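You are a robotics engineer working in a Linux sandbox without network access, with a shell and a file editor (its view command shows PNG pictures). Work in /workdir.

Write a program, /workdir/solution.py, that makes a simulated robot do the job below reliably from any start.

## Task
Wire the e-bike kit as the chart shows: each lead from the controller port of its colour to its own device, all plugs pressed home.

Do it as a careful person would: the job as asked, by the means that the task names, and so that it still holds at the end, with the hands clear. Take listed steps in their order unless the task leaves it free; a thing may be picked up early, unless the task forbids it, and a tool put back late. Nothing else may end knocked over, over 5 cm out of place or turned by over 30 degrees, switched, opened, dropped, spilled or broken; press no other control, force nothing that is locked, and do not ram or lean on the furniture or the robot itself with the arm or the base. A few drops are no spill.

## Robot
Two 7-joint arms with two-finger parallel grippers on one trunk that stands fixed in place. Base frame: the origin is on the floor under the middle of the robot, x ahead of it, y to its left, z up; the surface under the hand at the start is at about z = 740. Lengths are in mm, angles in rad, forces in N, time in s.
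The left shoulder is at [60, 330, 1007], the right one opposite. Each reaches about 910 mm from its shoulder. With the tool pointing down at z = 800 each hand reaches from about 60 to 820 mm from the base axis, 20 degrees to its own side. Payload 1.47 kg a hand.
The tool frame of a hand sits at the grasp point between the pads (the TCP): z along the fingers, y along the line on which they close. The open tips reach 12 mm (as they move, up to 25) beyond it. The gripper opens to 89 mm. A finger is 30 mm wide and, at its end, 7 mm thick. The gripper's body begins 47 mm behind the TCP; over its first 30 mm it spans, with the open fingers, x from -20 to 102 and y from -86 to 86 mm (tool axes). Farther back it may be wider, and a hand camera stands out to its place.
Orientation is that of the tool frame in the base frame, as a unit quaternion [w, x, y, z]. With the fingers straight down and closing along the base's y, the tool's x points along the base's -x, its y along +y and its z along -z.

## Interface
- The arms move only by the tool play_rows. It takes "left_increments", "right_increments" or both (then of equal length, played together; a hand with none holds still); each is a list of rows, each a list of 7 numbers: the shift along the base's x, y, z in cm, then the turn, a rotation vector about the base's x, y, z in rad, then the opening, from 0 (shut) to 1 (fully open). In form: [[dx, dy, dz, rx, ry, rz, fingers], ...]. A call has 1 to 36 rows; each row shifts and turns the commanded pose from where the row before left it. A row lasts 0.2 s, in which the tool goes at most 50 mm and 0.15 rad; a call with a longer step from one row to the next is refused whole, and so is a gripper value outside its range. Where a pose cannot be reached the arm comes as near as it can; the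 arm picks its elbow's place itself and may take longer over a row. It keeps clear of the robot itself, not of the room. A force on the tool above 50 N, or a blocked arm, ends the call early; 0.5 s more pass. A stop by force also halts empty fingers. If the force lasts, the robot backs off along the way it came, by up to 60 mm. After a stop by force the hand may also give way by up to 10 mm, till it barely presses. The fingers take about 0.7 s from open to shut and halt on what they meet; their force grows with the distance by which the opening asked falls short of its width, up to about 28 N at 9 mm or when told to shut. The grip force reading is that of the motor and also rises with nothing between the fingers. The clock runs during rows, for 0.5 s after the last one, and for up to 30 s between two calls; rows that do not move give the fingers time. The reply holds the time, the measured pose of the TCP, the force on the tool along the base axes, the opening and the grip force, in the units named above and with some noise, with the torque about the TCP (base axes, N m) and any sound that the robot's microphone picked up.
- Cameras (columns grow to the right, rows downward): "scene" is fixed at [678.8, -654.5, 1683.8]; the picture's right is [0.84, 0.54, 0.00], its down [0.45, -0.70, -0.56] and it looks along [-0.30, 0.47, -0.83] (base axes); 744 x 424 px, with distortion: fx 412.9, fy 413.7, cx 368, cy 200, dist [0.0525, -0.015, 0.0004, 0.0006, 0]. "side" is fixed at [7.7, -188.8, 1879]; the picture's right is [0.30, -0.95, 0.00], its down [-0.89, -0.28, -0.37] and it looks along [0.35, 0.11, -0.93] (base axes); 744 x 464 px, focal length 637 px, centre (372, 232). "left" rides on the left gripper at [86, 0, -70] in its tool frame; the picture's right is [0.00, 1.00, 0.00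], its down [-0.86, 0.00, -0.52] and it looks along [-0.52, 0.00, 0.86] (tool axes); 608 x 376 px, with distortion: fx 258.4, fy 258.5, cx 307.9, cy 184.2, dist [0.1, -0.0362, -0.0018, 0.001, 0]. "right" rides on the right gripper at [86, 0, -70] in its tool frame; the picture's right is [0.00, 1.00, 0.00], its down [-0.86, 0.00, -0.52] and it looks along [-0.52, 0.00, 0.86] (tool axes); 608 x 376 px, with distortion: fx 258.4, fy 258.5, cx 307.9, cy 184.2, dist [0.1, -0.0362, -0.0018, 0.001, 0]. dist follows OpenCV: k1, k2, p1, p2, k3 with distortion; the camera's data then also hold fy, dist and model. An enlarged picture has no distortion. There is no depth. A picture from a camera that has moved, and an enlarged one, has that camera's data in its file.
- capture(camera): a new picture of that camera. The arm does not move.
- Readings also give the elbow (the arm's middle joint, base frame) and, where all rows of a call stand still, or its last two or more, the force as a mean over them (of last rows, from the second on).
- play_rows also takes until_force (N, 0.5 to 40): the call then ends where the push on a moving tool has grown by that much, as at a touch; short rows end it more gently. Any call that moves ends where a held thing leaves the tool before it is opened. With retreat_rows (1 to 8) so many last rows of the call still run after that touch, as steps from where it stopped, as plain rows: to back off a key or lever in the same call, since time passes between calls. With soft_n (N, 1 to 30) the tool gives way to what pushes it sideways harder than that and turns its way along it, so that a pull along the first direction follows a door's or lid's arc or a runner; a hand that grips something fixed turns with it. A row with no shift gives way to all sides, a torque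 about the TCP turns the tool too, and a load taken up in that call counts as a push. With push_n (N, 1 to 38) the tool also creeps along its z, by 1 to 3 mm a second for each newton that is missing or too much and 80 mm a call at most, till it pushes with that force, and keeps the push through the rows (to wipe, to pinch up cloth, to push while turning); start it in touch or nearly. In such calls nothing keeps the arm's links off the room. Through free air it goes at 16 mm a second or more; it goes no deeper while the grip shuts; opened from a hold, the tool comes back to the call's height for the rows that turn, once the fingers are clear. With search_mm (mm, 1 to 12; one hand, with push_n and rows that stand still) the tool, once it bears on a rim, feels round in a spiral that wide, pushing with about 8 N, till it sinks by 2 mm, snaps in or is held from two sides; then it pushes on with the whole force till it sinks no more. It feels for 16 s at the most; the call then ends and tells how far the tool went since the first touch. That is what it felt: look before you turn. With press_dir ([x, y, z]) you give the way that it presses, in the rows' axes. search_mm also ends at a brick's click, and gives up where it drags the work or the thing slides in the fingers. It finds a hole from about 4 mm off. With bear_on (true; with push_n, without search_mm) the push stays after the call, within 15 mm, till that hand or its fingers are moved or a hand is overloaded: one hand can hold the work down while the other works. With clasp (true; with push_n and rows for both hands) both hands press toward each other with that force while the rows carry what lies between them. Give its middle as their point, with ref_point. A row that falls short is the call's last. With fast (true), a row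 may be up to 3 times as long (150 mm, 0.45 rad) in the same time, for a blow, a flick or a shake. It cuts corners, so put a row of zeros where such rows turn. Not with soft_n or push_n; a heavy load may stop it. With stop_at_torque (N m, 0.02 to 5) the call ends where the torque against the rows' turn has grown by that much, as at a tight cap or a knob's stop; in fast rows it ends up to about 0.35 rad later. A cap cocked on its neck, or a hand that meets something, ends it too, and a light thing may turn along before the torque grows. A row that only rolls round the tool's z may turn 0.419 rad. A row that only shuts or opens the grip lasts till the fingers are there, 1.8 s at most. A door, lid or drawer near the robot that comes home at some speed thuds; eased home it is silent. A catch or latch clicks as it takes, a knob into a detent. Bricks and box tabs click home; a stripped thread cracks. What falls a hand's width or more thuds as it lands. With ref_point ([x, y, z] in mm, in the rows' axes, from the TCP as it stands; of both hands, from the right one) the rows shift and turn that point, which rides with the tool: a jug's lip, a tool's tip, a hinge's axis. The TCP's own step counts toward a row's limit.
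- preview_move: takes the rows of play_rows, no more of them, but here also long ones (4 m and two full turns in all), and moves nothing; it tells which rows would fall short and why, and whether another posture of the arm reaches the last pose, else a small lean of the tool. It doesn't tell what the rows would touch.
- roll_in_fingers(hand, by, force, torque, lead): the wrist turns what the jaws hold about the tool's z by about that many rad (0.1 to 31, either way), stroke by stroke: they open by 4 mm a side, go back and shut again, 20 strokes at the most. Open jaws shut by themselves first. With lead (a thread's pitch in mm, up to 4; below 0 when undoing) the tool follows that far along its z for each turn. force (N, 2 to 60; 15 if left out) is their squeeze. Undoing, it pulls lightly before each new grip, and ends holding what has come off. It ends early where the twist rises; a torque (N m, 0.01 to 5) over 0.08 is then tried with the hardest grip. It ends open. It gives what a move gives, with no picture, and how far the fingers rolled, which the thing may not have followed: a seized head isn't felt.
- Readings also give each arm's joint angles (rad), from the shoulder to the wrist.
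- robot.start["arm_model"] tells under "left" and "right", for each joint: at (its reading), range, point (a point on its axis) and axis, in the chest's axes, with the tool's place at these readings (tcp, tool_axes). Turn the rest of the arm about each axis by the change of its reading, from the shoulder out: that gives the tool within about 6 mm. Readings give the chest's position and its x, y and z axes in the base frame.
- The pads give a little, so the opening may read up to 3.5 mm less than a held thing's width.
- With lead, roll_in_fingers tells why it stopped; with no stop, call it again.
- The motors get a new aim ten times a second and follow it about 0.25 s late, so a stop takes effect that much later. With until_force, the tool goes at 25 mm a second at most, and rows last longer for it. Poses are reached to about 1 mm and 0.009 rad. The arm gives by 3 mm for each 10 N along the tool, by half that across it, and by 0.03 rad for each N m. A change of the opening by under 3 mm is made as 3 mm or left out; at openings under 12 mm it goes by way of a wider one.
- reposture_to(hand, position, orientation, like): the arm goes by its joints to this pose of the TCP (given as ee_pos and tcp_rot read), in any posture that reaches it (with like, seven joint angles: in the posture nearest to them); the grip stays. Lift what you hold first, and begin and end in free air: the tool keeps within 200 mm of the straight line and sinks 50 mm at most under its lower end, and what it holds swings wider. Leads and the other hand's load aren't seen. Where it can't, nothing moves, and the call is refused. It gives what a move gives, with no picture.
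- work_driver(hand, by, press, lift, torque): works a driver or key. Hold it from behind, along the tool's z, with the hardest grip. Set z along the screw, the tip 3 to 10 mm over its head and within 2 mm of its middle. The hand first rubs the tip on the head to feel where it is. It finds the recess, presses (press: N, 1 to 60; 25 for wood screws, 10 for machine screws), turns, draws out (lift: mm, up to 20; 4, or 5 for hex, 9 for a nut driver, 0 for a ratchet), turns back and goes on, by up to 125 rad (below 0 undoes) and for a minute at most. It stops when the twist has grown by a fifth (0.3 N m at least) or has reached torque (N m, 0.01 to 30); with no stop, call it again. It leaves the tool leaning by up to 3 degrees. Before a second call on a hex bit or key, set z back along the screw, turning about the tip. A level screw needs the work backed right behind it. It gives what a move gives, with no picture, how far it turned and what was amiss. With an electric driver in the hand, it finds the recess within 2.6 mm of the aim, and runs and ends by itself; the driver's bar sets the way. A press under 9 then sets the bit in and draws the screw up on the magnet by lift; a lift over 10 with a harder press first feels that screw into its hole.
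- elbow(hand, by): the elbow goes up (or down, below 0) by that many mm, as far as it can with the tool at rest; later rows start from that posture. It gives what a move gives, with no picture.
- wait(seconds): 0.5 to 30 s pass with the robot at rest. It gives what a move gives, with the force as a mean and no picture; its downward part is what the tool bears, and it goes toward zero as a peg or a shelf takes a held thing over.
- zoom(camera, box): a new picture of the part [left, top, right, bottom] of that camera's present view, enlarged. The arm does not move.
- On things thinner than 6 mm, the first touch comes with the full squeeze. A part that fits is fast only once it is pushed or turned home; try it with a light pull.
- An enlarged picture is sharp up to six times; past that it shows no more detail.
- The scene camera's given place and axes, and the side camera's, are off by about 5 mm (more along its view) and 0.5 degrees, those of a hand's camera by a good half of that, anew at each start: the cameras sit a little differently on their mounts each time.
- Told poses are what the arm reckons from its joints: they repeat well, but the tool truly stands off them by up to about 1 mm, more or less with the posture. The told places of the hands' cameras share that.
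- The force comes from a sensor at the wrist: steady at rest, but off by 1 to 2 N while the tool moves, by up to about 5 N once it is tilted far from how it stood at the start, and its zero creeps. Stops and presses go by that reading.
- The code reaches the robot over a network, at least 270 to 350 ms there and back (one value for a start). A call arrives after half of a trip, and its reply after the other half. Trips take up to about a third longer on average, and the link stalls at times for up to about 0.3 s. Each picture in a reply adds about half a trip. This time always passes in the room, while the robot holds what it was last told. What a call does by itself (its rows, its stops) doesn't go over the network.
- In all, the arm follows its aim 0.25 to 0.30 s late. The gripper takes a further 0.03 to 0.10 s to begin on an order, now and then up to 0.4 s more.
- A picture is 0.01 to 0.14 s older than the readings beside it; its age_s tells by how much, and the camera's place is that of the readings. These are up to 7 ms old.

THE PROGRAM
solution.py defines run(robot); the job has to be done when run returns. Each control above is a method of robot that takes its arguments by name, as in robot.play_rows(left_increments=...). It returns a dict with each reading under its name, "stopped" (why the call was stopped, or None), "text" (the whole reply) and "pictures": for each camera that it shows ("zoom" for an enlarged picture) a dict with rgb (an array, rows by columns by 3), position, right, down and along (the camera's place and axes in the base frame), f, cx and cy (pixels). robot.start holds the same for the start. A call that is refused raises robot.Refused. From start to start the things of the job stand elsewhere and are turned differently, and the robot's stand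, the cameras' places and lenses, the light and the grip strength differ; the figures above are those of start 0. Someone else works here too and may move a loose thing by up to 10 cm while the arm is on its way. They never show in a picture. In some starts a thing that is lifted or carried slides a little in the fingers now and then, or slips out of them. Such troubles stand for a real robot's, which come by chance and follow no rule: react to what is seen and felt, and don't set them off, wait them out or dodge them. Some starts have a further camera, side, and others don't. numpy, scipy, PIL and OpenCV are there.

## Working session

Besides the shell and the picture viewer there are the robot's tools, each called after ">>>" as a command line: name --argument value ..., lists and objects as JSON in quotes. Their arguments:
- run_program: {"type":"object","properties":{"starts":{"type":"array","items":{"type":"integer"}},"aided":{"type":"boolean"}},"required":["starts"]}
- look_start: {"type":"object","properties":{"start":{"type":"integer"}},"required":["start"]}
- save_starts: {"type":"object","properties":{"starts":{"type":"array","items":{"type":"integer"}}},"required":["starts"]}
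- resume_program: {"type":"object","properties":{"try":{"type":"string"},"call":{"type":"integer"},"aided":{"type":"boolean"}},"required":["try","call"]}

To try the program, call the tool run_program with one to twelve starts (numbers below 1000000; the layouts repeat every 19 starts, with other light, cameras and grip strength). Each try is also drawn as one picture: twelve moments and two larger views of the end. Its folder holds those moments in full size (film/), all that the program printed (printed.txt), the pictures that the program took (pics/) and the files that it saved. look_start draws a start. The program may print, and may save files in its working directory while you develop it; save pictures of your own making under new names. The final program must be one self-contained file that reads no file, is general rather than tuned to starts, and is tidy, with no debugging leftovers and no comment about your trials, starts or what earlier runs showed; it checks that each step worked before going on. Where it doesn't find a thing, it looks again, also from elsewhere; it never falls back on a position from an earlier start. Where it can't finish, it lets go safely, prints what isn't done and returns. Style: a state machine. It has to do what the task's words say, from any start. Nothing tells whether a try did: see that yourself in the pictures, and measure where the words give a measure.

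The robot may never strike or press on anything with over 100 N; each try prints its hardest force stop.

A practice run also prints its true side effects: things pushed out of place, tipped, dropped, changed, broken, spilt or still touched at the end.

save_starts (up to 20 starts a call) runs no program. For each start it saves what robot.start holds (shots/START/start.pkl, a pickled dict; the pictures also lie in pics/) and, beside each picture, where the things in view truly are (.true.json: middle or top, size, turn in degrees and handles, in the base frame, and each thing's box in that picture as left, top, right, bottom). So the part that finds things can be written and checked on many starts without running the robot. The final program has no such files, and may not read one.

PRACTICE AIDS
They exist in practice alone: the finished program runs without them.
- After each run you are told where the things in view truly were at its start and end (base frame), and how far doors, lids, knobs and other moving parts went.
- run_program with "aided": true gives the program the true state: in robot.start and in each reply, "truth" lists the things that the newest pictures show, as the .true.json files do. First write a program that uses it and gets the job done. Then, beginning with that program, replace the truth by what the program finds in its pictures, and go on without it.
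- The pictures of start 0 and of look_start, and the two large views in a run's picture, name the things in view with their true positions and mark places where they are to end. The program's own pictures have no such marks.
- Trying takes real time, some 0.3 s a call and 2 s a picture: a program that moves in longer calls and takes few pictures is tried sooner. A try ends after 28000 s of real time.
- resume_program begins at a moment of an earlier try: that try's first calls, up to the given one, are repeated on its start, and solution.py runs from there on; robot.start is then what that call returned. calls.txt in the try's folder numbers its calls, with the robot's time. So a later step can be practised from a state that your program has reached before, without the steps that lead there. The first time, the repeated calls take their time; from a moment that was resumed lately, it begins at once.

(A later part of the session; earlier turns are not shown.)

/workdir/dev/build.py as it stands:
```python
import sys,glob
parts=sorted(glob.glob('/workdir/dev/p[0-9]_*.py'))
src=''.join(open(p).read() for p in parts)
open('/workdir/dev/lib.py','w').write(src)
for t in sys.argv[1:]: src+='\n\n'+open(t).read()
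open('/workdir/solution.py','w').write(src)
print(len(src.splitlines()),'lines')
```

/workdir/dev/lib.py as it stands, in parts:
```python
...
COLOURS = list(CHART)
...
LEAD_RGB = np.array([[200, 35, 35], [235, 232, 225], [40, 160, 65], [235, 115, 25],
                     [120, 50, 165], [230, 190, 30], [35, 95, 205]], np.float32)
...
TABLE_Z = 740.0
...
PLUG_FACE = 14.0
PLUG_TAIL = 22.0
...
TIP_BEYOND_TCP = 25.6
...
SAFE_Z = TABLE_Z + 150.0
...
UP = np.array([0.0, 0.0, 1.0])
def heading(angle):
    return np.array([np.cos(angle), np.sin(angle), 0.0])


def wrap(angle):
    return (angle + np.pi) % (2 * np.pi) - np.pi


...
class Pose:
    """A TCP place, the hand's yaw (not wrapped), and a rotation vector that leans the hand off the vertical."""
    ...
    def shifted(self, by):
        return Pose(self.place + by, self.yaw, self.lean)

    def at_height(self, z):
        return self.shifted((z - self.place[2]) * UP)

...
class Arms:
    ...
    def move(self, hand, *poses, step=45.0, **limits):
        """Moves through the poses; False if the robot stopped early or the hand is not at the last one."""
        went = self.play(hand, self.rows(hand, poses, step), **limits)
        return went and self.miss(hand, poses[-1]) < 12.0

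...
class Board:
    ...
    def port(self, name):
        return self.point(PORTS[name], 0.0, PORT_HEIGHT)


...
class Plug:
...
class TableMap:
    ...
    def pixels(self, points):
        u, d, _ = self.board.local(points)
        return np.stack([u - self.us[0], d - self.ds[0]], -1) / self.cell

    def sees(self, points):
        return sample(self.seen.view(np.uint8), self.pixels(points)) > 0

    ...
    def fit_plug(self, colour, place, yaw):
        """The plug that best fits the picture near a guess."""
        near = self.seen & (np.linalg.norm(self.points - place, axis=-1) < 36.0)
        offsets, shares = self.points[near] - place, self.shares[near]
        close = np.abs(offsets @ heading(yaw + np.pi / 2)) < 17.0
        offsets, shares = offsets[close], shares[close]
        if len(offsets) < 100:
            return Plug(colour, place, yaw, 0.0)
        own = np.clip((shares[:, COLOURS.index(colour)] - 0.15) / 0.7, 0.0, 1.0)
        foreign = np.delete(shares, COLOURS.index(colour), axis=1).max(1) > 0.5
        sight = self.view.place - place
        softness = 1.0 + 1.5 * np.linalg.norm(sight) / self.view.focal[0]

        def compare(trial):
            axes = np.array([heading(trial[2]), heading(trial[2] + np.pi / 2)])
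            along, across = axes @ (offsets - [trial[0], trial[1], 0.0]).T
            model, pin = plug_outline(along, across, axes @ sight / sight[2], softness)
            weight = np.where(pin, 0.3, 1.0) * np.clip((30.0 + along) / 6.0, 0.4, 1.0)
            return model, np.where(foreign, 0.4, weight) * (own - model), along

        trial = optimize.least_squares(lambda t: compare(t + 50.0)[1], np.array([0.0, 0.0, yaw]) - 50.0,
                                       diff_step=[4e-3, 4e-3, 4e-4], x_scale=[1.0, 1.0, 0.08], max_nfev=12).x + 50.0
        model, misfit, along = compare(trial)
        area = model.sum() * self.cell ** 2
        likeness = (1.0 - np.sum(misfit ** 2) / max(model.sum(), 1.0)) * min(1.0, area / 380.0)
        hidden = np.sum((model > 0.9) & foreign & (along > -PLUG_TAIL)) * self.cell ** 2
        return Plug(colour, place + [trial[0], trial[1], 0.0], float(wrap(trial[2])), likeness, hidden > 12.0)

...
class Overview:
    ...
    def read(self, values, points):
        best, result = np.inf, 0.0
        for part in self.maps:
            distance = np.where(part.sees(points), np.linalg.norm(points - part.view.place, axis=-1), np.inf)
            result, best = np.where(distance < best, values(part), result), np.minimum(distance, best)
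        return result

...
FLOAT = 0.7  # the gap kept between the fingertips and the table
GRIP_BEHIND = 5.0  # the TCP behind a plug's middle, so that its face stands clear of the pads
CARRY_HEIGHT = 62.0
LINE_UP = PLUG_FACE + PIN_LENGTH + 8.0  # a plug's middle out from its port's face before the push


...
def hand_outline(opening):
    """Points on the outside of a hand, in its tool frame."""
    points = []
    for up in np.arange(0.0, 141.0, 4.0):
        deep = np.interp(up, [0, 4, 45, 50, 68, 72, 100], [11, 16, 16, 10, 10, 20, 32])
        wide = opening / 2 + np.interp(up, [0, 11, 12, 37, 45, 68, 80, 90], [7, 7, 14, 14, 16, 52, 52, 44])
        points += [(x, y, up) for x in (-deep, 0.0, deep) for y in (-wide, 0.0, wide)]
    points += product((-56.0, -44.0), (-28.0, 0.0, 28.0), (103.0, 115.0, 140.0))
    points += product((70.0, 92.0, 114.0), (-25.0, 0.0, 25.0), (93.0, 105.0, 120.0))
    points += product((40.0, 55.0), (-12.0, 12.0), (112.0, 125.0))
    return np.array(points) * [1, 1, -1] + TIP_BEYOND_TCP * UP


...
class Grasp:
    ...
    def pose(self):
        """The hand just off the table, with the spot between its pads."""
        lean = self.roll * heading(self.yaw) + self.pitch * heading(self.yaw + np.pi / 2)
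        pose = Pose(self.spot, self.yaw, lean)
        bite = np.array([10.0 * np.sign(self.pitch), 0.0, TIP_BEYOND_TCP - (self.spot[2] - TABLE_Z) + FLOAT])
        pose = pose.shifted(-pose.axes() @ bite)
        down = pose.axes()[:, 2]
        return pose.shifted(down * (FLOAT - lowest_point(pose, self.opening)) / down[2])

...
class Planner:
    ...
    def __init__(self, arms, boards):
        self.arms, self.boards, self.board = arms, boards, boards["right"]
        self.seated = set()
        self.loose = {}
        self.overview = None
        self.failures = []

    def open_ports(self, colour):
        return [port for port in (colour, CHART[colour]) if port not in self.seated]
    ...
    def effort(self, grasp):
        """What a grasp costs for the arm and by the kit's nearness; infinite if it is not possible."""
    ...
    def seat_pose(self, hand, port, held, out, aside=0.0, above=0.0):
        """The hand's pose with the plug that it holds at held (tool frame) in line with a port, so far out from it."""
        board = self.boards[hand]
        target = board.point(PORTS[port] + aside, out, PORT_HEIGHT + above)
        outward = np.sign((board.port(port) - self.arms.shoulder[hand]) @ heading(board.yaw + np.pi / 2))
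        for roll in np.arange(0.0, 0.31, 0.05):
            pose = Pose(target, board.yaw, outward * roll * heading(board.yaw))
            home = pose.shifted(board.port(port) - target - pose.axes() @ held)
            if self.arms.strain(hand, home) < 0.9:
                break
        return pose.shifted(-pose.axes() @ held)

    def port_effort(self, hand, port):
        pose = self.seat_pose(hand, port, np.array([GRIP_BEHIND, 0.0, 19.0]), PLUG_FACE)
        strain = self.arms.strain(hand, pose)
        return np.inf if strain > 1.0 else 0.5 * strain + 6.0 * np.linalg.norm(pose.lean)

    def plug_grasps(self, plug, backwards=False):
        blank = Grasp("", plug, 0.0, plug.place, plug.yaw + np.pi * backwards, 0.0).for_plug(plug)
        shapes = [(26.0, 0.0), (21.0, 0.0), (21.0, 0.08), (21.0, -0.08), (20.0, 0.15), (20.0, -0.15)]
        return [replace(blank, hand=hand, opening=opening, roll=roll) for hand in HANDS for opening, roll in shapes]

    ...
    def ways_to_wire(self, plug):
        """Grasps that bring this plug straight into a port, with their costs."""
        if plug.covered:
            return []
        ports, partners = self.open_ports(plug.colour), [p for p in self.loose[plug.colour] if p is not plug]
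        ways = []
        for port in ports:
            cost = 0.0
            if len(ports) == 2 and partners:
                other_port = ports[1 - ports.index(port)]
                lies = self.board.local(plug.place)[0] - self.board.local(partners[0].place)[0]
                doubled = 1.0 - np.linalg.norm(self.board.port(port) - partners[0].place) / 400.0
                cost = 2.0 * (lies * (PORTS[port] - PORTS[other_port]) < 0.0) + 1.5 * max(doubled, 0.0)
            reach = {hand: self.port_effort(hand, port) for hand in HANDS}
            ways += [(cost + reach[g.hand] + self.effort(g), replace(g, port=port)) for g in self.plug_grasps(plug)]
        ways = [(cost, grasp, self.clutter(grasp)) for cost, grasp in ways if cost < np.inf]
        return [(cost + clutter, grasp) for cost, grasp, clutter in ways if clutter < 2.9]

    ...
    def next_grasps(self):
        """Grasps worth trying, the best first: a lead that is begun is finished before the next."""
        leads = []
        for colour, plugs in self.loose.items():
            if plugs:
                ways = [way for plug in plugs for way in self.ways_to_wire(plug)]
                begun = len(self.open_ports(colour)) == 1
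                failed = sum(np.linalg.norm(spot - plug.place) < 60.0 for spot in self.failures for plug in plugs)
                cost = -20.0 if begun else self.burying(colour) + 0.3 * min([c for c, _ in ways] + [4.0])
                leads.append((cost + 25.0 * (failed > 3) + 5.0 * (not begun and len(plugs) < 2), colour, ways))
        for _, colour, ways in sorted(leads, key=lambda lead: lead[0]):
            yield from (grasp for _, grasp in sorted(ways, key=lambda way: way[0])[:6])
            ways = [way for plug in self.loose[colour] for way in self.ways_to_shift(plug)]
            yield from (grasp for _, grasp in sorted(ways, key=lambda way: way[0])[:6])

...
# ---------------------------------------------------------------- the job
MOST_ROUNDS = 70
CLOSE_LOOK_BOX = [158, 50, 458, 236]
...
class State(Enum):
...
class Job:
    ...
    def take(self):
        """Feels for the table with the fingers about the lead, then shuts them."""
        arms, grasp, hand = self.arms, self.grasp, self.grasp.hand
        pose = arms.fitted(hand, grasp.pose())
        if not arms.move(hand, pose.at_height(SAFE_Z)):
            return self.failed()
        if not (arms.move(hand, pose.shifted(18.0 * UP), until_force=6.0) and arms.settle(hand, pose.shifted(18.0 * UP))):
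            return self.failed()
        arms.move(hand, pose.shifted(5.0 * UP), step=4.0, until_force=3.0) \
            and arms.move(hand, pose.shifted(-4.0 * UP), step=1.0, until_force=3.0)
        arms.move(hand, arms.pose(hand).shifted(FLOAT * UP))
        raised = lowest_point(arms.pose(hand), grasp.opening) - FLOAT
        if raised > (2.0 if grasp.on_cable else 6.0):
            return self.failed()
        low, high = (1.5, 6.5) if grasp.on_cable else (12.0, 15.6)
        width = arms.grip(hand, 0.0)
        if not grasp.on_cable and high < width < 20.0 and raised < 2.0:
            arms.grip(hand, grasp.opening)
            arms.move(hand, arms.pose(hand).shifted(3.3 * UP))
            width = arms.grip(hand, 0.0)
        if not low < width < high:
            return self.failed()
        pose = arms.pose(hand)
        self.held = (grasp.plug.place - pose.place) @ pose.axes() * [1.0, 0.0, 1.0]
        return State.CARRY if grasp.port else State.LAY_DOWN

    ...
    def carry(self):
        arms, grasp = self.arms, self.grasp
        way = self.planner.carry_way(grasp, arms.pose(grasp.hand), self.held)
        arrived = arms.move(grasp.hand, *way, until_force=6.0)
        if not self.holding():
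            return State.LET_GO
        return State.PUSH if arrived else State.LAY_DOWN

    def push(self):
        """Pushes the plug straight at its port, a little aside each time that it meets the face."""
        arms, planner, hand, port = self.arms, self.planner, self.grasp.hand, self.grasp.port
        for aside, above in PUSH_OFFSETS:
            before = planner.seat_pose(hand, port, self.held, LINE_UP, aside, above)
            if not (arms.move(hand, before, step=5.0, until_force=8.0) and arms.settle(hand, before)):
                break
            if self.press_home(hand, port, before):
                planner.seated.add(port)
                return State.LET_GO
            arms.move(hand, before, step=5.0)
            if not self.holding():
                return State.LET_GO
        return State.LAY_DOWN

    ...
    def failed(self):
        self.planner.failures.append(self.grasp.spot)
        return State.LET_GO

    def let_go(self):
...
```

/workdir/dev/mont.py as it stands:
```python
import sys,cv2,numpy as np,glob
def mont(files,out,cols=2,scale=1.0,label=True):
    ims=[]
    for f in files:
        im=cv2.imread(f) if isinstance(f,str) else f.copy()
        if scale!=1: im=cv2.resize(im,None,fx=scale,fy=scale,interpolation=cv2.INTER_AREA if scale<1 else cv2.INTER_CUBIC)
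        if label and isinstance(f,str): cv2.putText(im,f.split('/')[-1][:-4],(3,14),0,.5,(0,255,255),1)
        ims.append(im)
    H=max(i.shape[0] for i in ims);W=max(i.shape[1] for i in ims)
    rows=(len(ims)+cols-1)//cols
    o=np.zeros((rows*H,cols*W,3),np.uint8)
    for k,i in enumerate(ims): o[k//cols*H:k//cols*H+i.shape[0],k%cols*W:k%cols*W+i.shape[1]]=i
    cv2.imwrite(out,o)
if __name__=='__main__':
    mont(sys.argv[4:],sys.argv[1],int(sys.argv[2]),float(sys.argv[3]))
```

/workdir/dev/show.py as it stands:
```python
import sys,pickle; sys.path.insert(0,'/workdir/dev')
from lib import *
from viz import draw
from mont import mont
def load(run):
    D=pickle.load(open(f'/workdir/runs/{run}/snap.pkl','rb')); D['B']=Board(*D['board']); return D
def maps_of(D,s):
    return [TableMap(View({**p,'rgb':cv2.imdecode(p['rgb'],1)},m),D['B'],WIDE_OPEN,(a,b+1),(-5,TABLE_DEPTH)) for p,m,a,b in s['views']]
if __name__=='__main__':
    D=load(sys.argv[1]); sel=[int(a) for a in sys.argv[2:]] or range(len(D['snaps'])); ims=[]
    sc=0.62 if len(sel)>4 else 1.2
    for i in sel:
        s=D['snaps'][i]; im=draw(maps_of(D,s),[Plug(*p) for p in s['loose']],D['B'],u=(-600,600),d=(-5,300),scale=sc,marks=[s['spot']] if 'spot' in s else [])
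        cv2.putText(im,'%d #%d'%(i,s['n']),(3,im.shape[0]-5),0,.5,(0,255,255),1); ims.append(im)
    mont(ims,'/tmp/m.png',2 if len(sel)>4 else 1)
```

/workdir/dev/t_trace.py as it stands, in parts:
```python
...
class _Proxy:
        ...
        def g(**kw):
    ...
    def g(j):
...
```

```bash
cd /workdir; grep -n "GRASP\|HEARD\|TROUBLE" runs/011_start9/trace.txt | sed -n 1,45p | cut -c1-190; cat dev/t_probe.py; cat runs/012_start9/printed.txt | head -40
```

```text
35:   GRASP right blue port=blue cable=0 spot=(-70,175,7.0) yaw=91 open=26 roll=0.00 pitch=0.00 like=0.95
40:   GRASP right blue port=blue cable=0 spot=(-69,178,7.0) yaw=89 open=26 roll=0.00 pitch=0.00 like=0.99
65:     #53 t118 r n30 uf=22.0 -> (-108,15,54.2) F[-18.0, -3.4, 6.2] w14.0 j7 0.68 HEARD snap 
80:   GRASP right blue port=pedal sensor cable=0 spot=(-389,187,7.0) yaw=-99 open=26 roll=0.00 pitch=0.00 like=0.99
85:   GRASP right blue port=pedal sensor cable=0 spot=(-392,190,7.0) yaw=-98 open=26 roll=0.00 pitch=0.00 like=0.99
109:     #87 t185 r n30 uf=22.0 -> (-405,14,54.4) F[-19.2, 1.9, 8.8] w14.0 j7 -0.03 HEARD snap 
123:   GRASP left green port=display cable=0 spot=(-104,93,7.0) yaw=93 open=26 roll=0.00 pitch=0.00 like=0.96
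128:   GRASP left green port=display cable=0 spot=(-103,96,7.0) yaw=93 open=26 roll=0.00 pitch=0.00 like=0.99
152:     #120 t265 l n31 uf=22.0 -> (285,17,54.4) F[-0.2, -0.4, -0.3] w14.3 j7 -0.13 HEARD snap STOP stopped in row 31 (left hand): the force on the tool changed by as muc
167:   GRASP left green port=green cable=0 spot=(-5,153,7.0) yaw=-80 open=26 roll=0.00 pitch=0.00 like=0.96
172:   GRASP left green port=green cable=0 spot=(-6,155,7.0) yaw=-78 open=26 roll=0.00 pitch=0.00 like=0.99
196:     #154 t332 l n30 uf=22.0 -> (36,18,54.6) F[-1.2, -2.0, -0.6] w14.3 j7 0.47 HEARD snap STOP stopped in row 30 (left hand): the force on the tool changed by as muc
212:   GRASP right yellow port=throttle cable=0 spot=(58,113,7.0) yaw=-93 open=26 roll=0.00 pitch=0.00 like=0.96
217:   GRASP right yellow port=throttle cable=0 spot=(53,116,7.0) yaw=-91 open=26 roll=0.00 pitch=0.00 like=0.97
242:     #190 t420 r n30 uf=22.0 -> (-330,15,54.6) F[-18.5, -1.3, 7.9] w14.3 j7 0.24 HEARD snap 
257:   GRASP right yellow port=yellow cable=0 spot=(-51,182,7.0) yaw=97 open=26 roll=0.00 pitch=0.00 like=0.97
262:   GRASP right yellow port=yellow cable=0 spot=(-47,186,7.0) yaw=96 open=26 roll=0.00 pitch=0.00 like=0.97
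287:     #225 t487 r n29 uf=22.0 -> (-72,17,54.4) F[-15.9, -3.8, 6.7] w14.3 j7 0.85 HEARD snap 
301:   GRASP left red port=red cable=0 spot=(138,156,7.0) yaw=-90 open=26 roll=0.00 pitch=0.00 like=0.98
306:   GRASP left red port=red cable=0 spot=(136,159,7.0) yaw=-88 open=26 roll=0.00 pitch=0.00 like=0.98
331:     #259 t551 l n29 uf=22.0 -> (108,18,54.1) F[-0.5, -0.2, -0.7] w14.0 j7 0.33 HEARD snap STOP stopped in row 29 (left hand): the force on the tool changed by as muc
346:   GRASP left red port=battery cable=0 spot=(399,156,7.0) yaw=88 open=26 roll=0.00 pitch=0.00 like=0.97
351:   GRASP left red port=battery cable=0 spot=(398,159,7.0) yaw=86 open=26 roll=0.00 pitch=0.00 like=0.99
422:   TROUBLE push -> LAY_DOWN
440:   GRASP left red port=battery cable=0 spot=(386,176,7.0) yaw=43 open=26 roll=0.00 pitch=0.00 like=0.94
445:   GRASP left red port=battery cable=0 spot=(386,177,7.0) yaw=43 open=26 roll=0.00 pitch=0.00 like=0.97
517:   TROUBLE push -> LAY_DOWN
535:   GRASP left red port=battery cable=0 spot=(387,174,7.0) yaw=42 open=26 roll=0.00 pitch=0.00 like=0.92
540:   GRASP left red port=battery cable=0 spot=(387,176,7.0) yaw=42 open=26 roll=0.00 pitch=0.00 like=0.97
614:   TROUBLE push -> LAY_DOWN
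632:   GRASP left red port=battery cable=0 spot=(386,176,7.0) yaw=42 open=26 roll=0.00 pitch=0.00 like=0.93
637:   GRASP left red port=battery cable=0 spot=(387,178,7.0) yaw=43 open=26 roll=0.00 pitch=0.00 like=0.97
710:   TROUBLE push -> LAY_DOWN
728:   GRASP left red port=battery cable=0 spot=(383,190,7.0) yaw=51 open=26 roll=0.00 pitch=0.00 like=0.93
733:   GRASP left red port=battery cable=0 spot=(383,193,7.0) yaw=51 open=26 roll=0.00 pitch=0.00 like=0.96
818:   TROUBLE push -> LAY_DOWN
836:   GRASP left red port=battery cable=0 spot=(388,174,7.0) yaw=43 open=26 roll=0.00 pitch=0.00 like=0.94
841:   GRASP left red port=battery cable=0 spot=(387,176,7.0) yaw=43 open=26 roll=0.00 pitch=0.00 like=0.96
915:   TROUBLE push -> LAY_DOWN
933:   GRASP left red port=battery cable=0 spot=(388,176,7.0) yaw=43 open=26 roll=0.00 pitch=0.00 like=0.93
938:   GRASP left red port=battery cable=0 spot=(388,177,7.0) yaw=43 open=26 roll=0.00 pitch=0.00 like=0.96
1009:   TROUBLE push -> LAY_DOWN
1027:   GRASP left red port=battery cable=0 spot=(387,176,7.0) yaw=41 open=26 roll=0.00 pitch=0.00 like=0.92
1032:   GRASP left red port=battery cable=0 spot=(387,178,7.0) yaw=41 open=26 roll=0.00 pitch=0.00 like=0.96
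1111:   TROUBLE push -> LAY_DOWN
def run(robot):
    j=Job(robot); j.find_board(); j.survey(); a=j.arms; P=j.planner
    def probe(h,port,above=0,pitch=0,shot=False):
        b=P.boards[h]
        p=Pose(b.point(PORTS[port],0,36+above),b.yaw,-pitch*heading(b.yaw+np.pi/2)); p=p.shifted(-p.axes()@np.array([0,0,19.]))
        s=p.shifted(-40*heading(b.yaw))
        if a.pose(h).place[2]>880: j.go(h,s.at_height(SAFE_Z),14.)
        a.move(h,s)
        a.move(h,p.shifted(-30*heading(b.yaw)))
        ok=a.move(h,p.shifted(-12*heading(b.yaw)),step=1.,until_force=3.)
        q=a.pose(h); print(port,above,pitch,ok,np.round(b.local(q.place+q.axes()@np.array([0,0,19.])),1),a.reply[h+'_contact_force'],a.reply[h+'_moment'])
        if shot:
            for cam in('side','scene'):
                v=View(robot.start['pictures'][cam]); x,y=v.project(b.point(PORTS[port],0,100))
                robot.zoom(camera=cam,box=[int(x-70),int(y-44),int(x+70),int(y+44)])
        a.move(h,s)
    probe('left','battery',shot=True); probe('left','battery',5); probe('left','battery',-3); probe('left','battery',0,.08); probe('left','battery',0,.16)
    for port in('display','headlamp','red'): probe('left',port)
    a.move('left',a.pose('left').at_height(SAFE_Z))
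    for port in('tail lamp','horn','throttle','pedal sensor'): probe('right',port)
    a.move('right',a.pose('right').at_height(SAFE_Z))
battery 0 0 False [391.3  23.4  36. ] [0.0, -0.1, 0.0] [0.01, 0.01, 0.0]
battery 5 0 False [392.3  23.7  41.3] [0.2, 0.0, 0.2] [0.02, 0.02, 0.01]
battery -3 0 False [392.1  24.3  33.4] [0.1, 0.2, 0.3] [-0.02, 0.0, 0.01]
battery 0 0.08 False [392.6  18.2  36.5] [0.3, 0.2, 0.2] [-0.02, 0.04, 0.0]
battery 0 0.16 False [392.6  15.   35.6] [-0.1, 0.2, 0.3] [-0.02, 0.05, 0.0]
display 0 0 False [285.4  14.2  36. ] [-0.3, 0.5, 0.0] [-0.04, 0.02, 0.01]
headlamp 0 0 False [196.2  17.7  36.5] [-0.1, 0.4, 0.9] [-0.07, 0.03, 0.0]
red 0 0 False [108.9  14.   36.2] [-0.4, -0.1, 0.1] [0.02, 0.03, 0.01]
tail lamp 0 0 True [-180.2   12.3   35.7] [-2.6, 0.4, 0.6] [0.0, 0.01, 0.03]
horn 0 0 True [-255.2   12.6   36.2] [-2.4, 0.4, 1.0] [0.01, 0.07, 0.0]
throttle 0 0 True [-329.6   12.7   35.8] [-1.2, -0.7, 0.4] [-0.04, 0.02, -0.02]
pedal sensor 0 0 False [-405.1   12.7   36. ] [-0.5, 0.0, 0.0] [-0.02, 0.02, -0.01]
```

View /workdir/start0/pics/000_side.png

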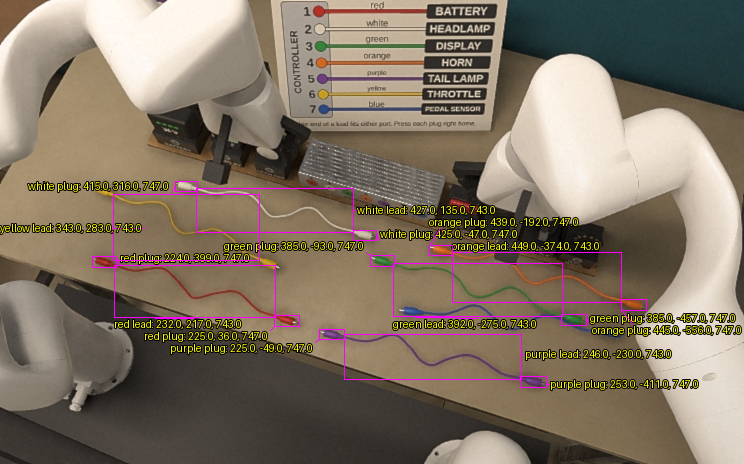

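```bash
cd /workdir; grep -n "loose" runs/011_start9/trace.txt | sed -n 1,10p | cut -c1-330; cat > /tmp/a.py <<'E'
import sys; sys.path.insert(0,'/workdir/dev')
from show import *
D=load('011_start9')
ims=[]
for i,s in enumerate(D['snaps'][:10]):
    for p in s['loose']:
        if p[4]:
            for m in maps_of(D,s):
                if m.sees(p[1][None])[0]:
                    x,y=m.pixels(p[1]).astype(int)
                    a=m.rgb[max(y-35,0):y+35,max(x-35,0):x+35]; b=(m.shares@LEAD_RGB)[max(y-35,0):y+35,max(x-35,0):x+35]
                    print(i,p[0],m.rgb[y-7:y+8:2,x].astype(int).tolist())
                    ims.append(cv2.resize(np.hstack([a,b])[...,::-1].astype(np.uint8),(560,280),interpolation=0))
mont(ims[:4],'/tmp/m.png',2)
E
python3 /tmp/a.py | head
```

```text
32:   loose r(137,192)/-102/0.98 r(492,128)/81/0.97 w(330,65)/88/0.93 w(-32,87)/-96/0.94 g(-458,77)/-88/0.99 g(-99,93)/94/0.96 o(-100,131)/91/0.97 o(-458,133)/-92/0.96 p(-354,220)/-90/0.96 p(8,238)/92/0.94 y(409,110)/90/0.97 y(52,114)/-93/0.96 b(-425,182)/-93/0.99 b(-65,175)/91/0.95
77:   loose r(138,192)/-103/0.98 r(492,128)/81/0.97 w(330,65)/88/0.94 w(-32,87)/-95/0.94 g(-458,78)/-89/0.99 g(-99,93)/94/0.96 o(-101,131)/91/0.97 o(-458,133)/-92/0.96 p(-354,220)/-89/0.97 p(8,238)/93/0.94 y(409,110)/89/0.97 y(53,114)/-93/0.96 b(-394,188)/-99/0.99
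121:   loose r(137,192)/-103/0.97 r(492,128)/81/0.97 w(330,65)/88/0.94 w(-33,87)/-95/0.94 g(-458,78)/-89/0.99 g(-99,93)/93/0.96 o(-101,131)/90/0.97 o(-458,134)/-93/0.96 p(-354,220)/-90/0.97 p(8,238)/93/0.94 y(410,110)/90/0.98 y(52,114)/-93/0.97
165:   loose r(140,142)/-73/0.98 r(493,128)/82/0.97 w(330,65)/88/0.95 w(-32,87)/-96/0.93 g(-10,152)/-80/0.96 o(-98,131)/87/0.97 o(-458,133)/-92/0.95 p(-354,220)/-89/0.97 p(7,238)/91/0.94 y(410,110)/89/0.98 y(52,114)/-93/0.96
209:   loose r(139,141)/-74/0.97 r(493,127)/82/0.97 w(330,65)/88/0.95 w(-32,87)/-96/0.93 o(-97,132)/88/0.98 o(-458,133)/-93/0.95 p(-354,220)/-90/0.96 p(8,237)/92/0.94 y(410,109)/90/0.98 y(53,114)/-93/0.96
255:   loose r(133,156)/-90/0.98 r(493,128)/82/0.97 w(331,65)/88/0.92 w(-32,87)/-96/0.93 o(-458,133)/-92/0.96 o(-98,131)/87/0.95 p(-354,220)/-89/0.96 p(8,237)/92/0.94 y(-46,183)/97/0.97
299:   loose r(133,156)/-90/0.98 r(493,128)/82/0.97 w(331,65)/88/0.92 w(-32,87)/-96/0.93 o(-98,132)/87/0.96 o(-458,133)/-93/0.96 p(-354,220)/-89/0.97 p(8,237)/93/0.95
343:   loose r(404,156)/88/0.97 w(331,65)/88/0.93 w(-32,87)/-95/0.94 o(-97,132)/87/0.97 o(-458,133)/-93/0.96 p(-354,220)/-89/0.96 p(8,237)/92/0.95
437:   loose r(390,172)/43/0.94 w(330,65)/88/0.92 w(-33,87)/-96/0.94 o(-98,132)/87/0.97 o(-458,133)/-93/0.95 p(-354,220)/-89/0.96 p(7,238)/93/0.95
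532:   loose r(391,170)/42/0.92 w(331,65)/88/0.92 w(-32,87)/-96/0.93 o(-458,133)/-93/0.96 o(-98,131)/87/0.95C p(-354,220)/-89/0.96 p(8,237)/92/0.95
9 orange [[112, 85, 61], [128, 75, 41], [169, 88, 32], [201, 103, 30], [219, 115, 35], [229, 125, 44], [231, 131, 52], [222, 133, 63]]
9 orange [[137, 79, 47], [188, 93, 41], [232, 112, 37], [250, 130, 42], [253, 148, 59], [254, 169, 84], [254, 170, 85], [250, 158, 78]]
```

View /tmp/m.png

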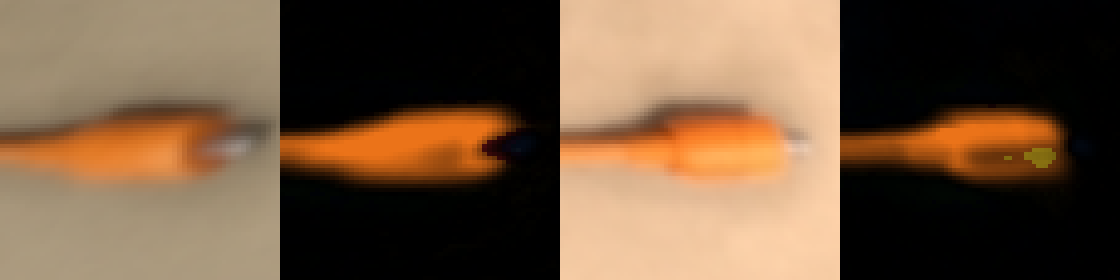

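```bash
cd /workdir; python3 - <<'E'
import re
def sub(f,a,b,n=1):
    s=open(f).read(); assert s.count(a)>=1,(f,a); assert n==0 or s.count(a)==n,(f,a,s.count(a)); open(f,'w').write(s.replace(a,b))
f='dev/p4_leads.py'
sub(f,"foreign = np.delete(shares, COLOURS.index(colour), axis=1).max(1) > 0.5","foreign = np.delete(shares, COLOURS.index(colour), axis=1) > 0.5")
sub(f,"np.where(foreign, 0.4, weight)","np.where(foreign.any(1), 0.4, weight)")
sub(f,"""        hidden = np.sum((model > 0.9) & foreign & (along > -PLUG_TAIL)) * self.cell ** 2
        return Plug(colour, place + [trial[0], trial[1], 0.0], float(wrap(trial[2])), likeness, hidden > 12.0)""",
"""        on_top, beside = foreign[(model > 0.9) & (along > -PLUG_TAIL)].sum(0), foreign[model < 0.1].sum(0)
        covered = np.minimum(on_top, beside).max() * self.cell ** 2 > 12.0
        return Plug(colour, place + [trial[0], trial[1], 0.0], float(wrap(trial[2])), likeness, covered)""")
f='dev/p5_plan.py'
sub(f,"GRIP_BEHIND = 5.0  # the TCP behind a plug's middle, so that its face stands clear of the pads\n",
"GRIP_BEHIND = 6.0  # the pads' middle behind a plug's, so that its face stands clear of them\nPITCH = {\"battery\": -0.16, \"headlamp\": -0.08}  # the hand leans back from these tall devices\n")
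sub(f,"deep = np.interp(up, [0, 4, 45, 50, 68, 72, 100], [11, 16, 16, 10, 10, 20, 32])","deep = np.interp(up, [0, 4, 45, 50, 64, 72, 100], [11, 16, 16, 10, 10, 25, 32])")
sub(f,"""        bite = np.array([10.0 * np.sign(self.pitch), 0.0, TIP_BEYOND_TCP - (self.spot[2] - TABLE_Z) + FLOAT])
""","""        corner = 10.0 * np.sign(self.pitch) if self.on_cable else 0.0
        bite = np.array([corner, 0.0, TIP_BEYOND_TCP - (self.spot[2] - TABLE_Z) + FLOAT])
""")
sub(f,"""        self.failures = []
""","""        self.failures = []
        self.setbacks = dict.fromkeys(COLOURS, 0)
""")
sub(f,"""        outward = np.sign((board.port(port) - self.arms.shoulder[hand]) @ heading(board.yaw + np.pi / 2))
        for roll in np.arange(0.0, 0.31, 0.05):
            pose = Pose(target, board.yaw, outward * roll * heading(board.yaw))
""","""        left = heading(board.yaw + np.pi / 2)
        outward = np.sign((board.port(port) - self.arms.shoulder[hand]) @ left)
        for roll in np.arange(0.0, 0.31, 0.05):
            pose = Pose(target, board.yaw, outward * roll * heading(board.yaw) + PITCH.get(port, 0.0) * left)
""")
sub(f,"""        return np.inf if strain > 1.0 else 0.5 * strain + 6.0 * np.linalg.norm(pose.lean)
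""","""        return np.inf if strain > 1.0 else 0.5 * strain + 6.0 * abs(pose.lean @ heading(pose.yaw))
""")
sub(f,"""            ways += [(cost + reach[g.hand] + self.effort(g), replace(g, port=port)) for g in self.plug_grasps(plug)]
""","""            grasps = [replace(grasp, port=port, pitch=PITCH.get(port, 0.0)) for grasp in self.plug_grasps(plug)]
            ways += [(cost + reach[grasp.hand] + self.effort(grasp), grasp) for grasp in grasps]
""")
sub(f,"""            if plugs:
                ways = [way""","""            if plugs and self.setbacks[colour] < MOST_SETBACKS:
                ways = [way""")
sub(f,"""                failed = sum(np.linalg.norm(spot - plug.place) < 60.0 for spot in self.failures for plug in plugs)
""","")
sub(f,"""                leads.append((cost + 25.0 * (failed > 3) + 5.0 * (not begun and len(plugs) < 2), colour, ways))
""","""                cost += 25.0 * (self.setbacks[colour] // 4) + 5.0 * (not begun and len(plugs) < 2)
                leads.append((cost, colour, ways))
""")
sub(f,"CARRY_HEIGHT = 62.0\n","CARRY_HEIGHT = 62.0\nMOST_SETBACKS = 12\n")
f='dev/p6_job.py'
sub(f,"MOST_ROUNDS = 70","MOST_ROUNDS = 60")
sub(f,"""        if not arms.move(hand, pose.at_height(SAFE_Z)):
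            return self.failed()
        if not (arms.move(hand, pose.shifted(18.0 * UP), until_force=6.0) and arms.settle(hand, pose.shifted(18.0 * UP))):
            return self.failed()
        arms.move(hand, pose.shifted(5.0 * UP), step=4.0, until_force=3.0) \\
            and arms.move(hand, pose.shifted(-4.0 * UP), step=1.0, until_force=3.0)
""","""        if not (arms.move(hand, pose.at_height(SAFE_Z)) and arms.move(hand, pose.shifted(18.0 * UP), until_force=6.0)):
            return self.failed()
        if arms.move(hand, pose.shifted(5.0 * UP), step=4.0, until_force=3.0):
            arms.move(hand, pose.shifted(-5.0 * UP), step=1.0, until_force=3.0)
""")
sub(f,"""            if not (arms.move(hand, before, step=5.0, until_force=8.0) and arms.settle(hand, before)):
                break
""","""            if not arms.move(hand, before, step=5.0, until_force=8.0):
                break
""")
sub(f,"""                return State.LET_GO
        return State.LAY_DOWN

    def press_home(self, hand, port, before):
        \"\"\"Presses the held plug on from a pose in line with its port; True if it went home.\"\"\"
        arms, board = self.arms, self.planner.boards[hand]
        for force in (22.0, 32.0):
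            heard = len(arms.sounds)
            arms.move(hand, before.shifted((LINE_UP - PLUG_FACE + 12.0) * heading(board.yaw)), step=1.0, until_force=force)
            if "snap" in " ".join(arms.sounds[heard:]):
                return True
""","""                return State.LET_GO
        planner.setbacks[self.grasp.plug.colour] += 3
        return State.LAY_DOWN

    def press_home(self, hand, port, before):
        \"\"\"Presses the held plug on from a pose in line with its port; True if it went home.\"\"\"
        arms, board = self.arms, self.planner.boards[hand]
        for force in (20.0, 31.0):
            heard = len(arms.sounds)
            beyond = before.shifted((LINE_UP - PLUG_FACE + force) * heading(board.yaw))
            arms.move(hand, beyond, step=1.5, until_force=force)
            if "snap" in " ".join(arms.sounds[heard:]):
                return True
""")
sub(f,"""        self.planner.failures.append(self.grasp.spot)
""","""        self.planner.failures.append(self.grasp.spot)
        self.planner.setbacks[self.grasp.plug.colour] += 1
""")
E
python3 dev/build.py dev/t_trace.py; python3 -c "
import sys; sys.path.insert(0,'dev')
from lib import *
print('ok')"
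```

```text
1237 lines
ok
```

>>> run_program --starts '[0,1,2,3,4,9]'

```text
start 0: the program ran to its end; ended at 953 s after 355 calls; force stops 0; side effects: none; picture: runs/013_start0/film.png
truly, at the start (base frame, mm): red lead middle [232.0, 217.0, 743.0]; red plug middle [225.0, 36.0, 747.0], turned 180.0 degrees; red plug middle [224.0, 399.0, 747.0], turned 0.0 degrees; green lead middle [392.0, -275.0, 743.0]; green plug middle [385.0, -93.0, 747.0], turned 0.0 degrees; green plug middle [385.0, -457.0, 747.0], turned 180.0 degrees; white lead middle [427.0, 135.0, 743.0]; white plug middle [425.0, -47.0, 747.0], turned -179.0 degrees; white plug middle [415.0, 316.0, 747.0], turned 2.0 degrees; purple lead middle [246.0, -230.0, 743.0]; purple plug middle [225.0, -49.0, 747.0], turned 5.0 degrees; purple plug middle [253.0, -411.0, 747.0], turned -176.0 degrees; orange lead middle [449.0, -374.0, 743.0]; orange plug middle [439.0, -192.0, 747.0], turned 1.0 degrees; orange plug middle [445.0, -556.0, 747.0], turned -179.0 degrees; yellow lead middle [343.0, 283.0, 743.0]
truly, at the end (base frame, mm): red lead middle [411.0, 219.0, 764.0]; red plug middle [472.0, 78.0, 776.0], turned 111.0 degrees; red plug middle [472.0, 362.0, 776.0], turned -82.0 degrees; green lead middle [397.0, 131.0, 758.0]; green plug middle [472.0, 255.0, 776.0], turned 63.0 degrees; green plug middle [472.0, 6.0, 776.0], turned -87.0 degrees; white lead middle [403.0, 71.0, 760.0]; white plug middle [472.0, 165.0, 776.0], turned 109.0 degrees; white plug middle [472.0, 42.0, 776.0], turned 87.0 degrees; purple lead middle [375.0, -139.0, 760.0]; purple plug middle [472.0, -66.0, 776.0], turned 74.0 degrees; purple plug middle [472.0, -210.0, 776.0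], turned -93.0 degrees; orange lead middle [399.0, -154.0, 764.0]; orange plug middle [472.0, -30.0, 776.0], turned -89.0 degrees; orange plug middle [472.0, -285.0, 776.0], turned 119.0 degrees; yellow lead middle [398.0, -231.0, 761.0]
All seven leads are wired.

start 1: the program ran to its end; ended at 849 s after 319 calls; force stops 0; side effects: none; picture: runs/013_start1/film.png
truly, at the start (base frame, mm): red lead middle [299.0, 281.0, 743.0]; red plug middle [275.0, 100.0, 747.0], turned 174.0 degrees; red plug middle [308.0, 462.0, 747.0], turned -5.0 degrees; green lead middle [442.0, -186.0, 743.0]; green plug middle [428.0, -4.0, 747.0], turned 2.0 degrees; green plug middle [441.0, -367.0, 747.0], turned -178.0 degrees; white lead middle [446.0, 313.0, 744.0]; white plug middle [451.0, 132.0, 748.0], turned -126.0 degrees; white plug middle [426.0, 493.0, 747.0], turned 4.0 degrees; purple lead middle [297.0, -144.0, 745.0]; purple plug middle [293.0, 37.0, 747.0], turned -1.0 degrees; purple plug middle [287.0, -324.0, 747.0], turned 179.0 degrees; orange lead middle [483.0, -170.0, 743.0]; orange plug middle [468.0, 11.0, 747.0], turned 3.0 degrees; orange plug middle [483.0, -352.0, 747.0], turned -178.0 degrees; yellow lead middle [441.0, 163.0, 743.0]
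truly, at the end (base frame, mm): red lead middle [459.0, 269.0, 768.0]; red plug middle [522.0, 128.0, 776.0], turned 101.0 degrees; red plug middle [522.0, 412.0, 776.0], turned -85.0 degrees; green lead middle [444.0, 181.0, 766.0]; green plug middle [522.0, 305.0, 776.0], turned -70.0 degrees; green plug middle [522.0, 56.0, 776.0], turned -92.0 degrees; white lead middle [422.0, 153.0, 758.0]; white plug middle [522.0, 92.0, 776.0], turned -98.0 degrees; white plug middle [522.0, 215.0, 776.0], turned -84.0 degrees; purple lead middle [454.0, -111.0, 768.0]; purple plug middle [522.0, -16.0, 776.0], turned 90.0 degrees; purple plug middle [522.0, -160.0, 776.0], turned 85.0 degrees; orange lead middle [449.0, -108.0, 758.0]; orange plug middle [522.0, 20.0, 776.0], turned 75.0 degrees; orange plug middle [522.0, -235.0, 776.0], turned -98.0 degrees; yellow lead middle [450.0, -181.0, 758.0]
All seven leads are wired.

start 2: the program ran to its end; ended at 835 s after 335 calls; force stops 0; side effects: none; picture: runs/013_start2/film.png
truly, at the start (base frame, mm): red lead middle [389.0, 330.0, 743.0]; red plug middle [414.0, 150.0, 747.0], turned -170.0 degrees; red plug middle [350.0, 508.0, 747.0], turned 10.0 degrees; green lead middle [501.0, -207.0, 743.0]; green plug middle [493.0, -26.0, 747.0], turned 1.0 degrees; green plug middle [495.0, -389.0, 747.0], turned 180.0 degrees; white lead middle [485.0, 286.0, 743.0]; white plug middle [502.0, 105.0, 747.0], turned -173.0 degrees; white plug middle [453.0, 466.0, 747.0], turned 8.0 degrees; purple lead middle [289.0, -221.0, 743.0]; purple plug middle [264.0, -41.0, 747.0], turned 6.0 degrees; purple plug middle [299.0, -402.0, 747.0], turned -175.0 degrees; orange lead middle [450.0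, -296.0, 743.0]; orange plug middle [404.0, -120.0, 747.0], turned 13.0 degrees; orange plug middle [481.0, -475.0, 747.0], turned -168.0 degrees; yellow lead middle [342.0, 188.0, 743.0]
truly, at the end (base frame, mm): red lead middle [460.0, 219.0, 765.0]; red plug middle [522.0, 78.0, 776.0], turned -115.0 degrees; red plug middle [522.0, 362.0, 776.0], turned -84.0 degrees; green lead middle [501.0, -207.0, 743.0]; green plug middle [493.0, -26.0, 747.0], turned 1.0 degrees; green plug middle [495.0, -389.0, 747.0], turned 180.0 degrees; white lead middle [424.0, 103.0, 757.0]; white plug middle [522.0, 42.0, 776.0], turned 91.0 degrees; white plug middle [522.0, 165.0, 776.0], turned 61.0 degrees; purple lead middle [424.0, -138.0, 759.0]; purple plug middle [522.0, -66.0, 776.0], turned 56.0 degrees; purple plug middle [522.0, -210.0, 776.0], turned -94.0 degrees; orange lead middle [448.0, -158.0, 759.0]; orange plug middle [522.0, -30.0, 776.0], turned 81.0 degrees; orange plug middle [522.0, -285.0, 776.0], turned -93.0 degrees; yellow lead middle [449.0, -232.0, 761.0]
Not plugged in: green, display

start 3: the program ran to its end; ended at 910 s after 353 calls; force stops 0; side effects: none; picture: runs/013_start3/film.png
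truly, at the start (base frame, mm): red lead middle [331.0, 186.0, 743.0]; red plug middle [333.0, 4.0, 747.0], turned -177.0 degrees; red plug middle [314.0, 367.0, 747.0], turned 3.0 degrees; green lead middle [523.0, -269.0, 743.0]; green plug middle [530.0, -87.0, 747.0], turned -4.0 degrees; green plug middle [501.0, -449.0, 747.0], turned 175.0 degrees; white lead middle [531.0, 160.0, 743.0]; white plug middle [548.0, -21.0, 747.0], turned -173.0 degrees; white plug middle [500.0, 339.0, 747.0], turned 8.0 degrees; purple lead middle [395.0, -370.0, 743.0]; purple plug middle [370.0, -190.0, 747.0], turned 6.0 degrees; purple plug middle [406.0, -551.0, 747.0], turned -175.0 degrees; orange lead middle [470.0, -217.0, 743.0]; orange plug middle [465.0, -35.0, 747.0], turned 0.0 degrees; orange plug middle [462.0, -399.0, 747.0], turned 179.0 degrees; yellow lead middle [471.0, 221.0, 743.0]
truly, at the end (base frame, mm): red lead middle [509.0, 219.0, 769.0]; red plug middle [572.0, 78.0, 776.0], turned 106.0 degrees; red plug middle [572.0, 362.0, 776.0], turned -91.0 degrees; green lead middle [539.0, -66.0, 755.0]; green plug middle [564.0, -3.0, 748.0], turned 6.0 degrees; green plug middle [572.0, 6.0, 776.0], turned 86.0 degrees; white lead middle [472.0, 103.0, 759.0]; white plug middle [572.0, 42.0, 776.0], turned -95.0 degrees; white plug middle [572.0, 165.0, 776.0], turned -84.0 degrees; purple lead middle [475.0, -138.0, 758.0]; purple plug middle [572.0, -66.0, 776.0], turned -70.0 degrees; purple plug middle [572.0, -210.0, 776.0], turned -90.0 degrees; orange lead middle [496.0, -157.0, 766.0]; orange plug middle [572.0, -30.0, 776.0], turned -91.0 degrees; orange plug middle [572.0, -285.0, 776.0], turned -90.0 degrees; yellow lead middle [499.0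, -231.0, 761.0]
Not plugged in: display

start 4: the program ran to its end; ended at 1238 s after 461 calls; force stops 0; side effects: none; picture: runs/013_start4/film.png
truly, at the start (base frame, mm): red lead middle [415.0, 243.0, 743.0]; red plug middle [371.0, 66.0, 747.0], turned 168.0 degrees; red plug middle [444.0, 422.0, 747.0], turned -11.0 degrees; green lead middle [524.0, -300.0, 743.0]; green plug middle [554.0, -121.0, 747.0], turned -11.0 degrees; green plug middle [480.0, -477.0, 747.0], turned 168.0 degrees; white lead middle [545.0, 223.0, 743.0]; white plug middle [550.0, 41.0, 748.0], turned -21.0 degrees; white plug middle [538.0, 405.0, 747.0], turned 175.0 degrees; purple lead middle [373.0, -398.0, 743.0]; purple plug middle [363.0, -217.0, 747.0], turned 4.0 degrees; purple plug middle [389.0, -580.0, 747.0], turned -176.0 degrees; orange lead middle [477.0, -379.0, 743.0]; orange plug middle [512.0, -200.0, 747.0], turned -8.0 degrees; orange plug middle [458.0, -559.0, 747.0], turned 171.0 degrees; yellow lead middle [520.0, 52.0, 744.0]
truly, at the end (base frame, mm): red lead middle [513.0, 166.0, 766.0]; red plug middle [572.0, 28.0, 776.0], turned 89.0 degrees; red plug middle [572.0, 312.0, 776.0], turned -85.0 degrees; green lead middle [507.0, 82.0, 766.0]; green plug middle [572.0, 205.0, 776.0], turned -95.0 degrees; green plug middle [572.0, -44.0, 776.0], turned -80.0 degrees; white lead middle [496.0, 38.0, 756.0]; white plug middle [571.0, -9.0, 776.0], turned -90.0 degrees; white plug middle [572.0, 115.0, 776.0], turned 66.0 degrees; purple lead middle [474.0, -190.0, 759.0]; purple plug middle [572.0, -116.0, 776.0], turned -86.0 degrees; purple plug middle [572.0, -260.0, 776.0], turned -99.0 degrees; orange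 lead middle [498.0, -207.0, 760.0]; orange plug middle [572.0, -80.0, 776.0], turned -88.0 degrees; orange plug middle [572.0, -335.0, 776.0], turned 179.0 degrees; yellow lead middle [499.0, -7.0, 758.0]
All seven leads are wired.

start 9: the program ran to its end; ended at 1375 s after 546 calls; force stops 3, the hardest at 50 N; side effects: none; picture: runs/013_start9/film.png
truly, at the start (base frame, mm): red lead middle [329.0, 382.0, 743.0]; red plug middle [289.0, 205.0, 747.0], turned 169.0 degrees; red plug middle [355.0, 563.0, 747.0], turned -10.0 degrees; green lead middle [401.0, -209.0, 743.0]; green plug middle [387.0, -27.0, 747.0], turned 3.0 degrees; green plug middle [402.0, -390.0, 747.0], turned -178.0 degrees; white lead middle [414.0, 217.0, 743.0]; white plug middle [395.0, 36.0, 747.0], turned 176.0 degrees; white plug middle [419.0, 399.0, 747.0], turned -3.0 degrees; purple lead middle [258.0, -103.0, 743.0]; purple plug middle [242.0, 78.0, 747.0], turned 3.0 degrees; purple plug middle [258.0, -285.0, 747.0], turned -178.0 degrees; orange lead middle [354.0, -209.0, 743.0]; orange plug middle [349.0, -28.0, 747.0], turned 0.0 degrees; orange plug middle [345.0, -391.0, 747.0], turned 179.0 degrees; yellow lead middle [377.0, 300.0, 743.0]
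truly, at the end (base frame, mm): red lead middle [416.0, 316.0, 759.0]; red plug middle [471.0, 179.0, 776.0], turned -105.0 degrees; red plug middle [471.0, 462.0, 775.0], turned -81.0 degrees; green lead middle [390.0, 11.0, 758.0]; green plug middle [442.0, -100.0, 748.0], turned -105.0 degrees; green plug middle [472.0, 106.0, 776.0], turned -99.0 degrees; white lead middle [392.0, 26.0, 756.0]; white plug middle [471.0, 142.0, 776.0], turned 98.0 degrees; white plug middle [385.0, -138.0, 749.0], turned 141.0 degrees; purple lead middle [376.0, -38.0, 756.0]; purple plug middle [472.0, 34.0, 776.0], turned -52.0 degrees; purple plug middle [472.0, -110.0, 776.0], turned -95.0 degrees; orange lead middle [401.0, -55.0, 759.0]; orange plug middle [472.0, 70.0, 776.0], turned -73.0 degrees; orange plug middle [472.0, -185.0, 776.0], turned -96.0 degrees; yellow lead middle [404.0, -129.0, 763.0]
Not plugged in: headlamp, display
```

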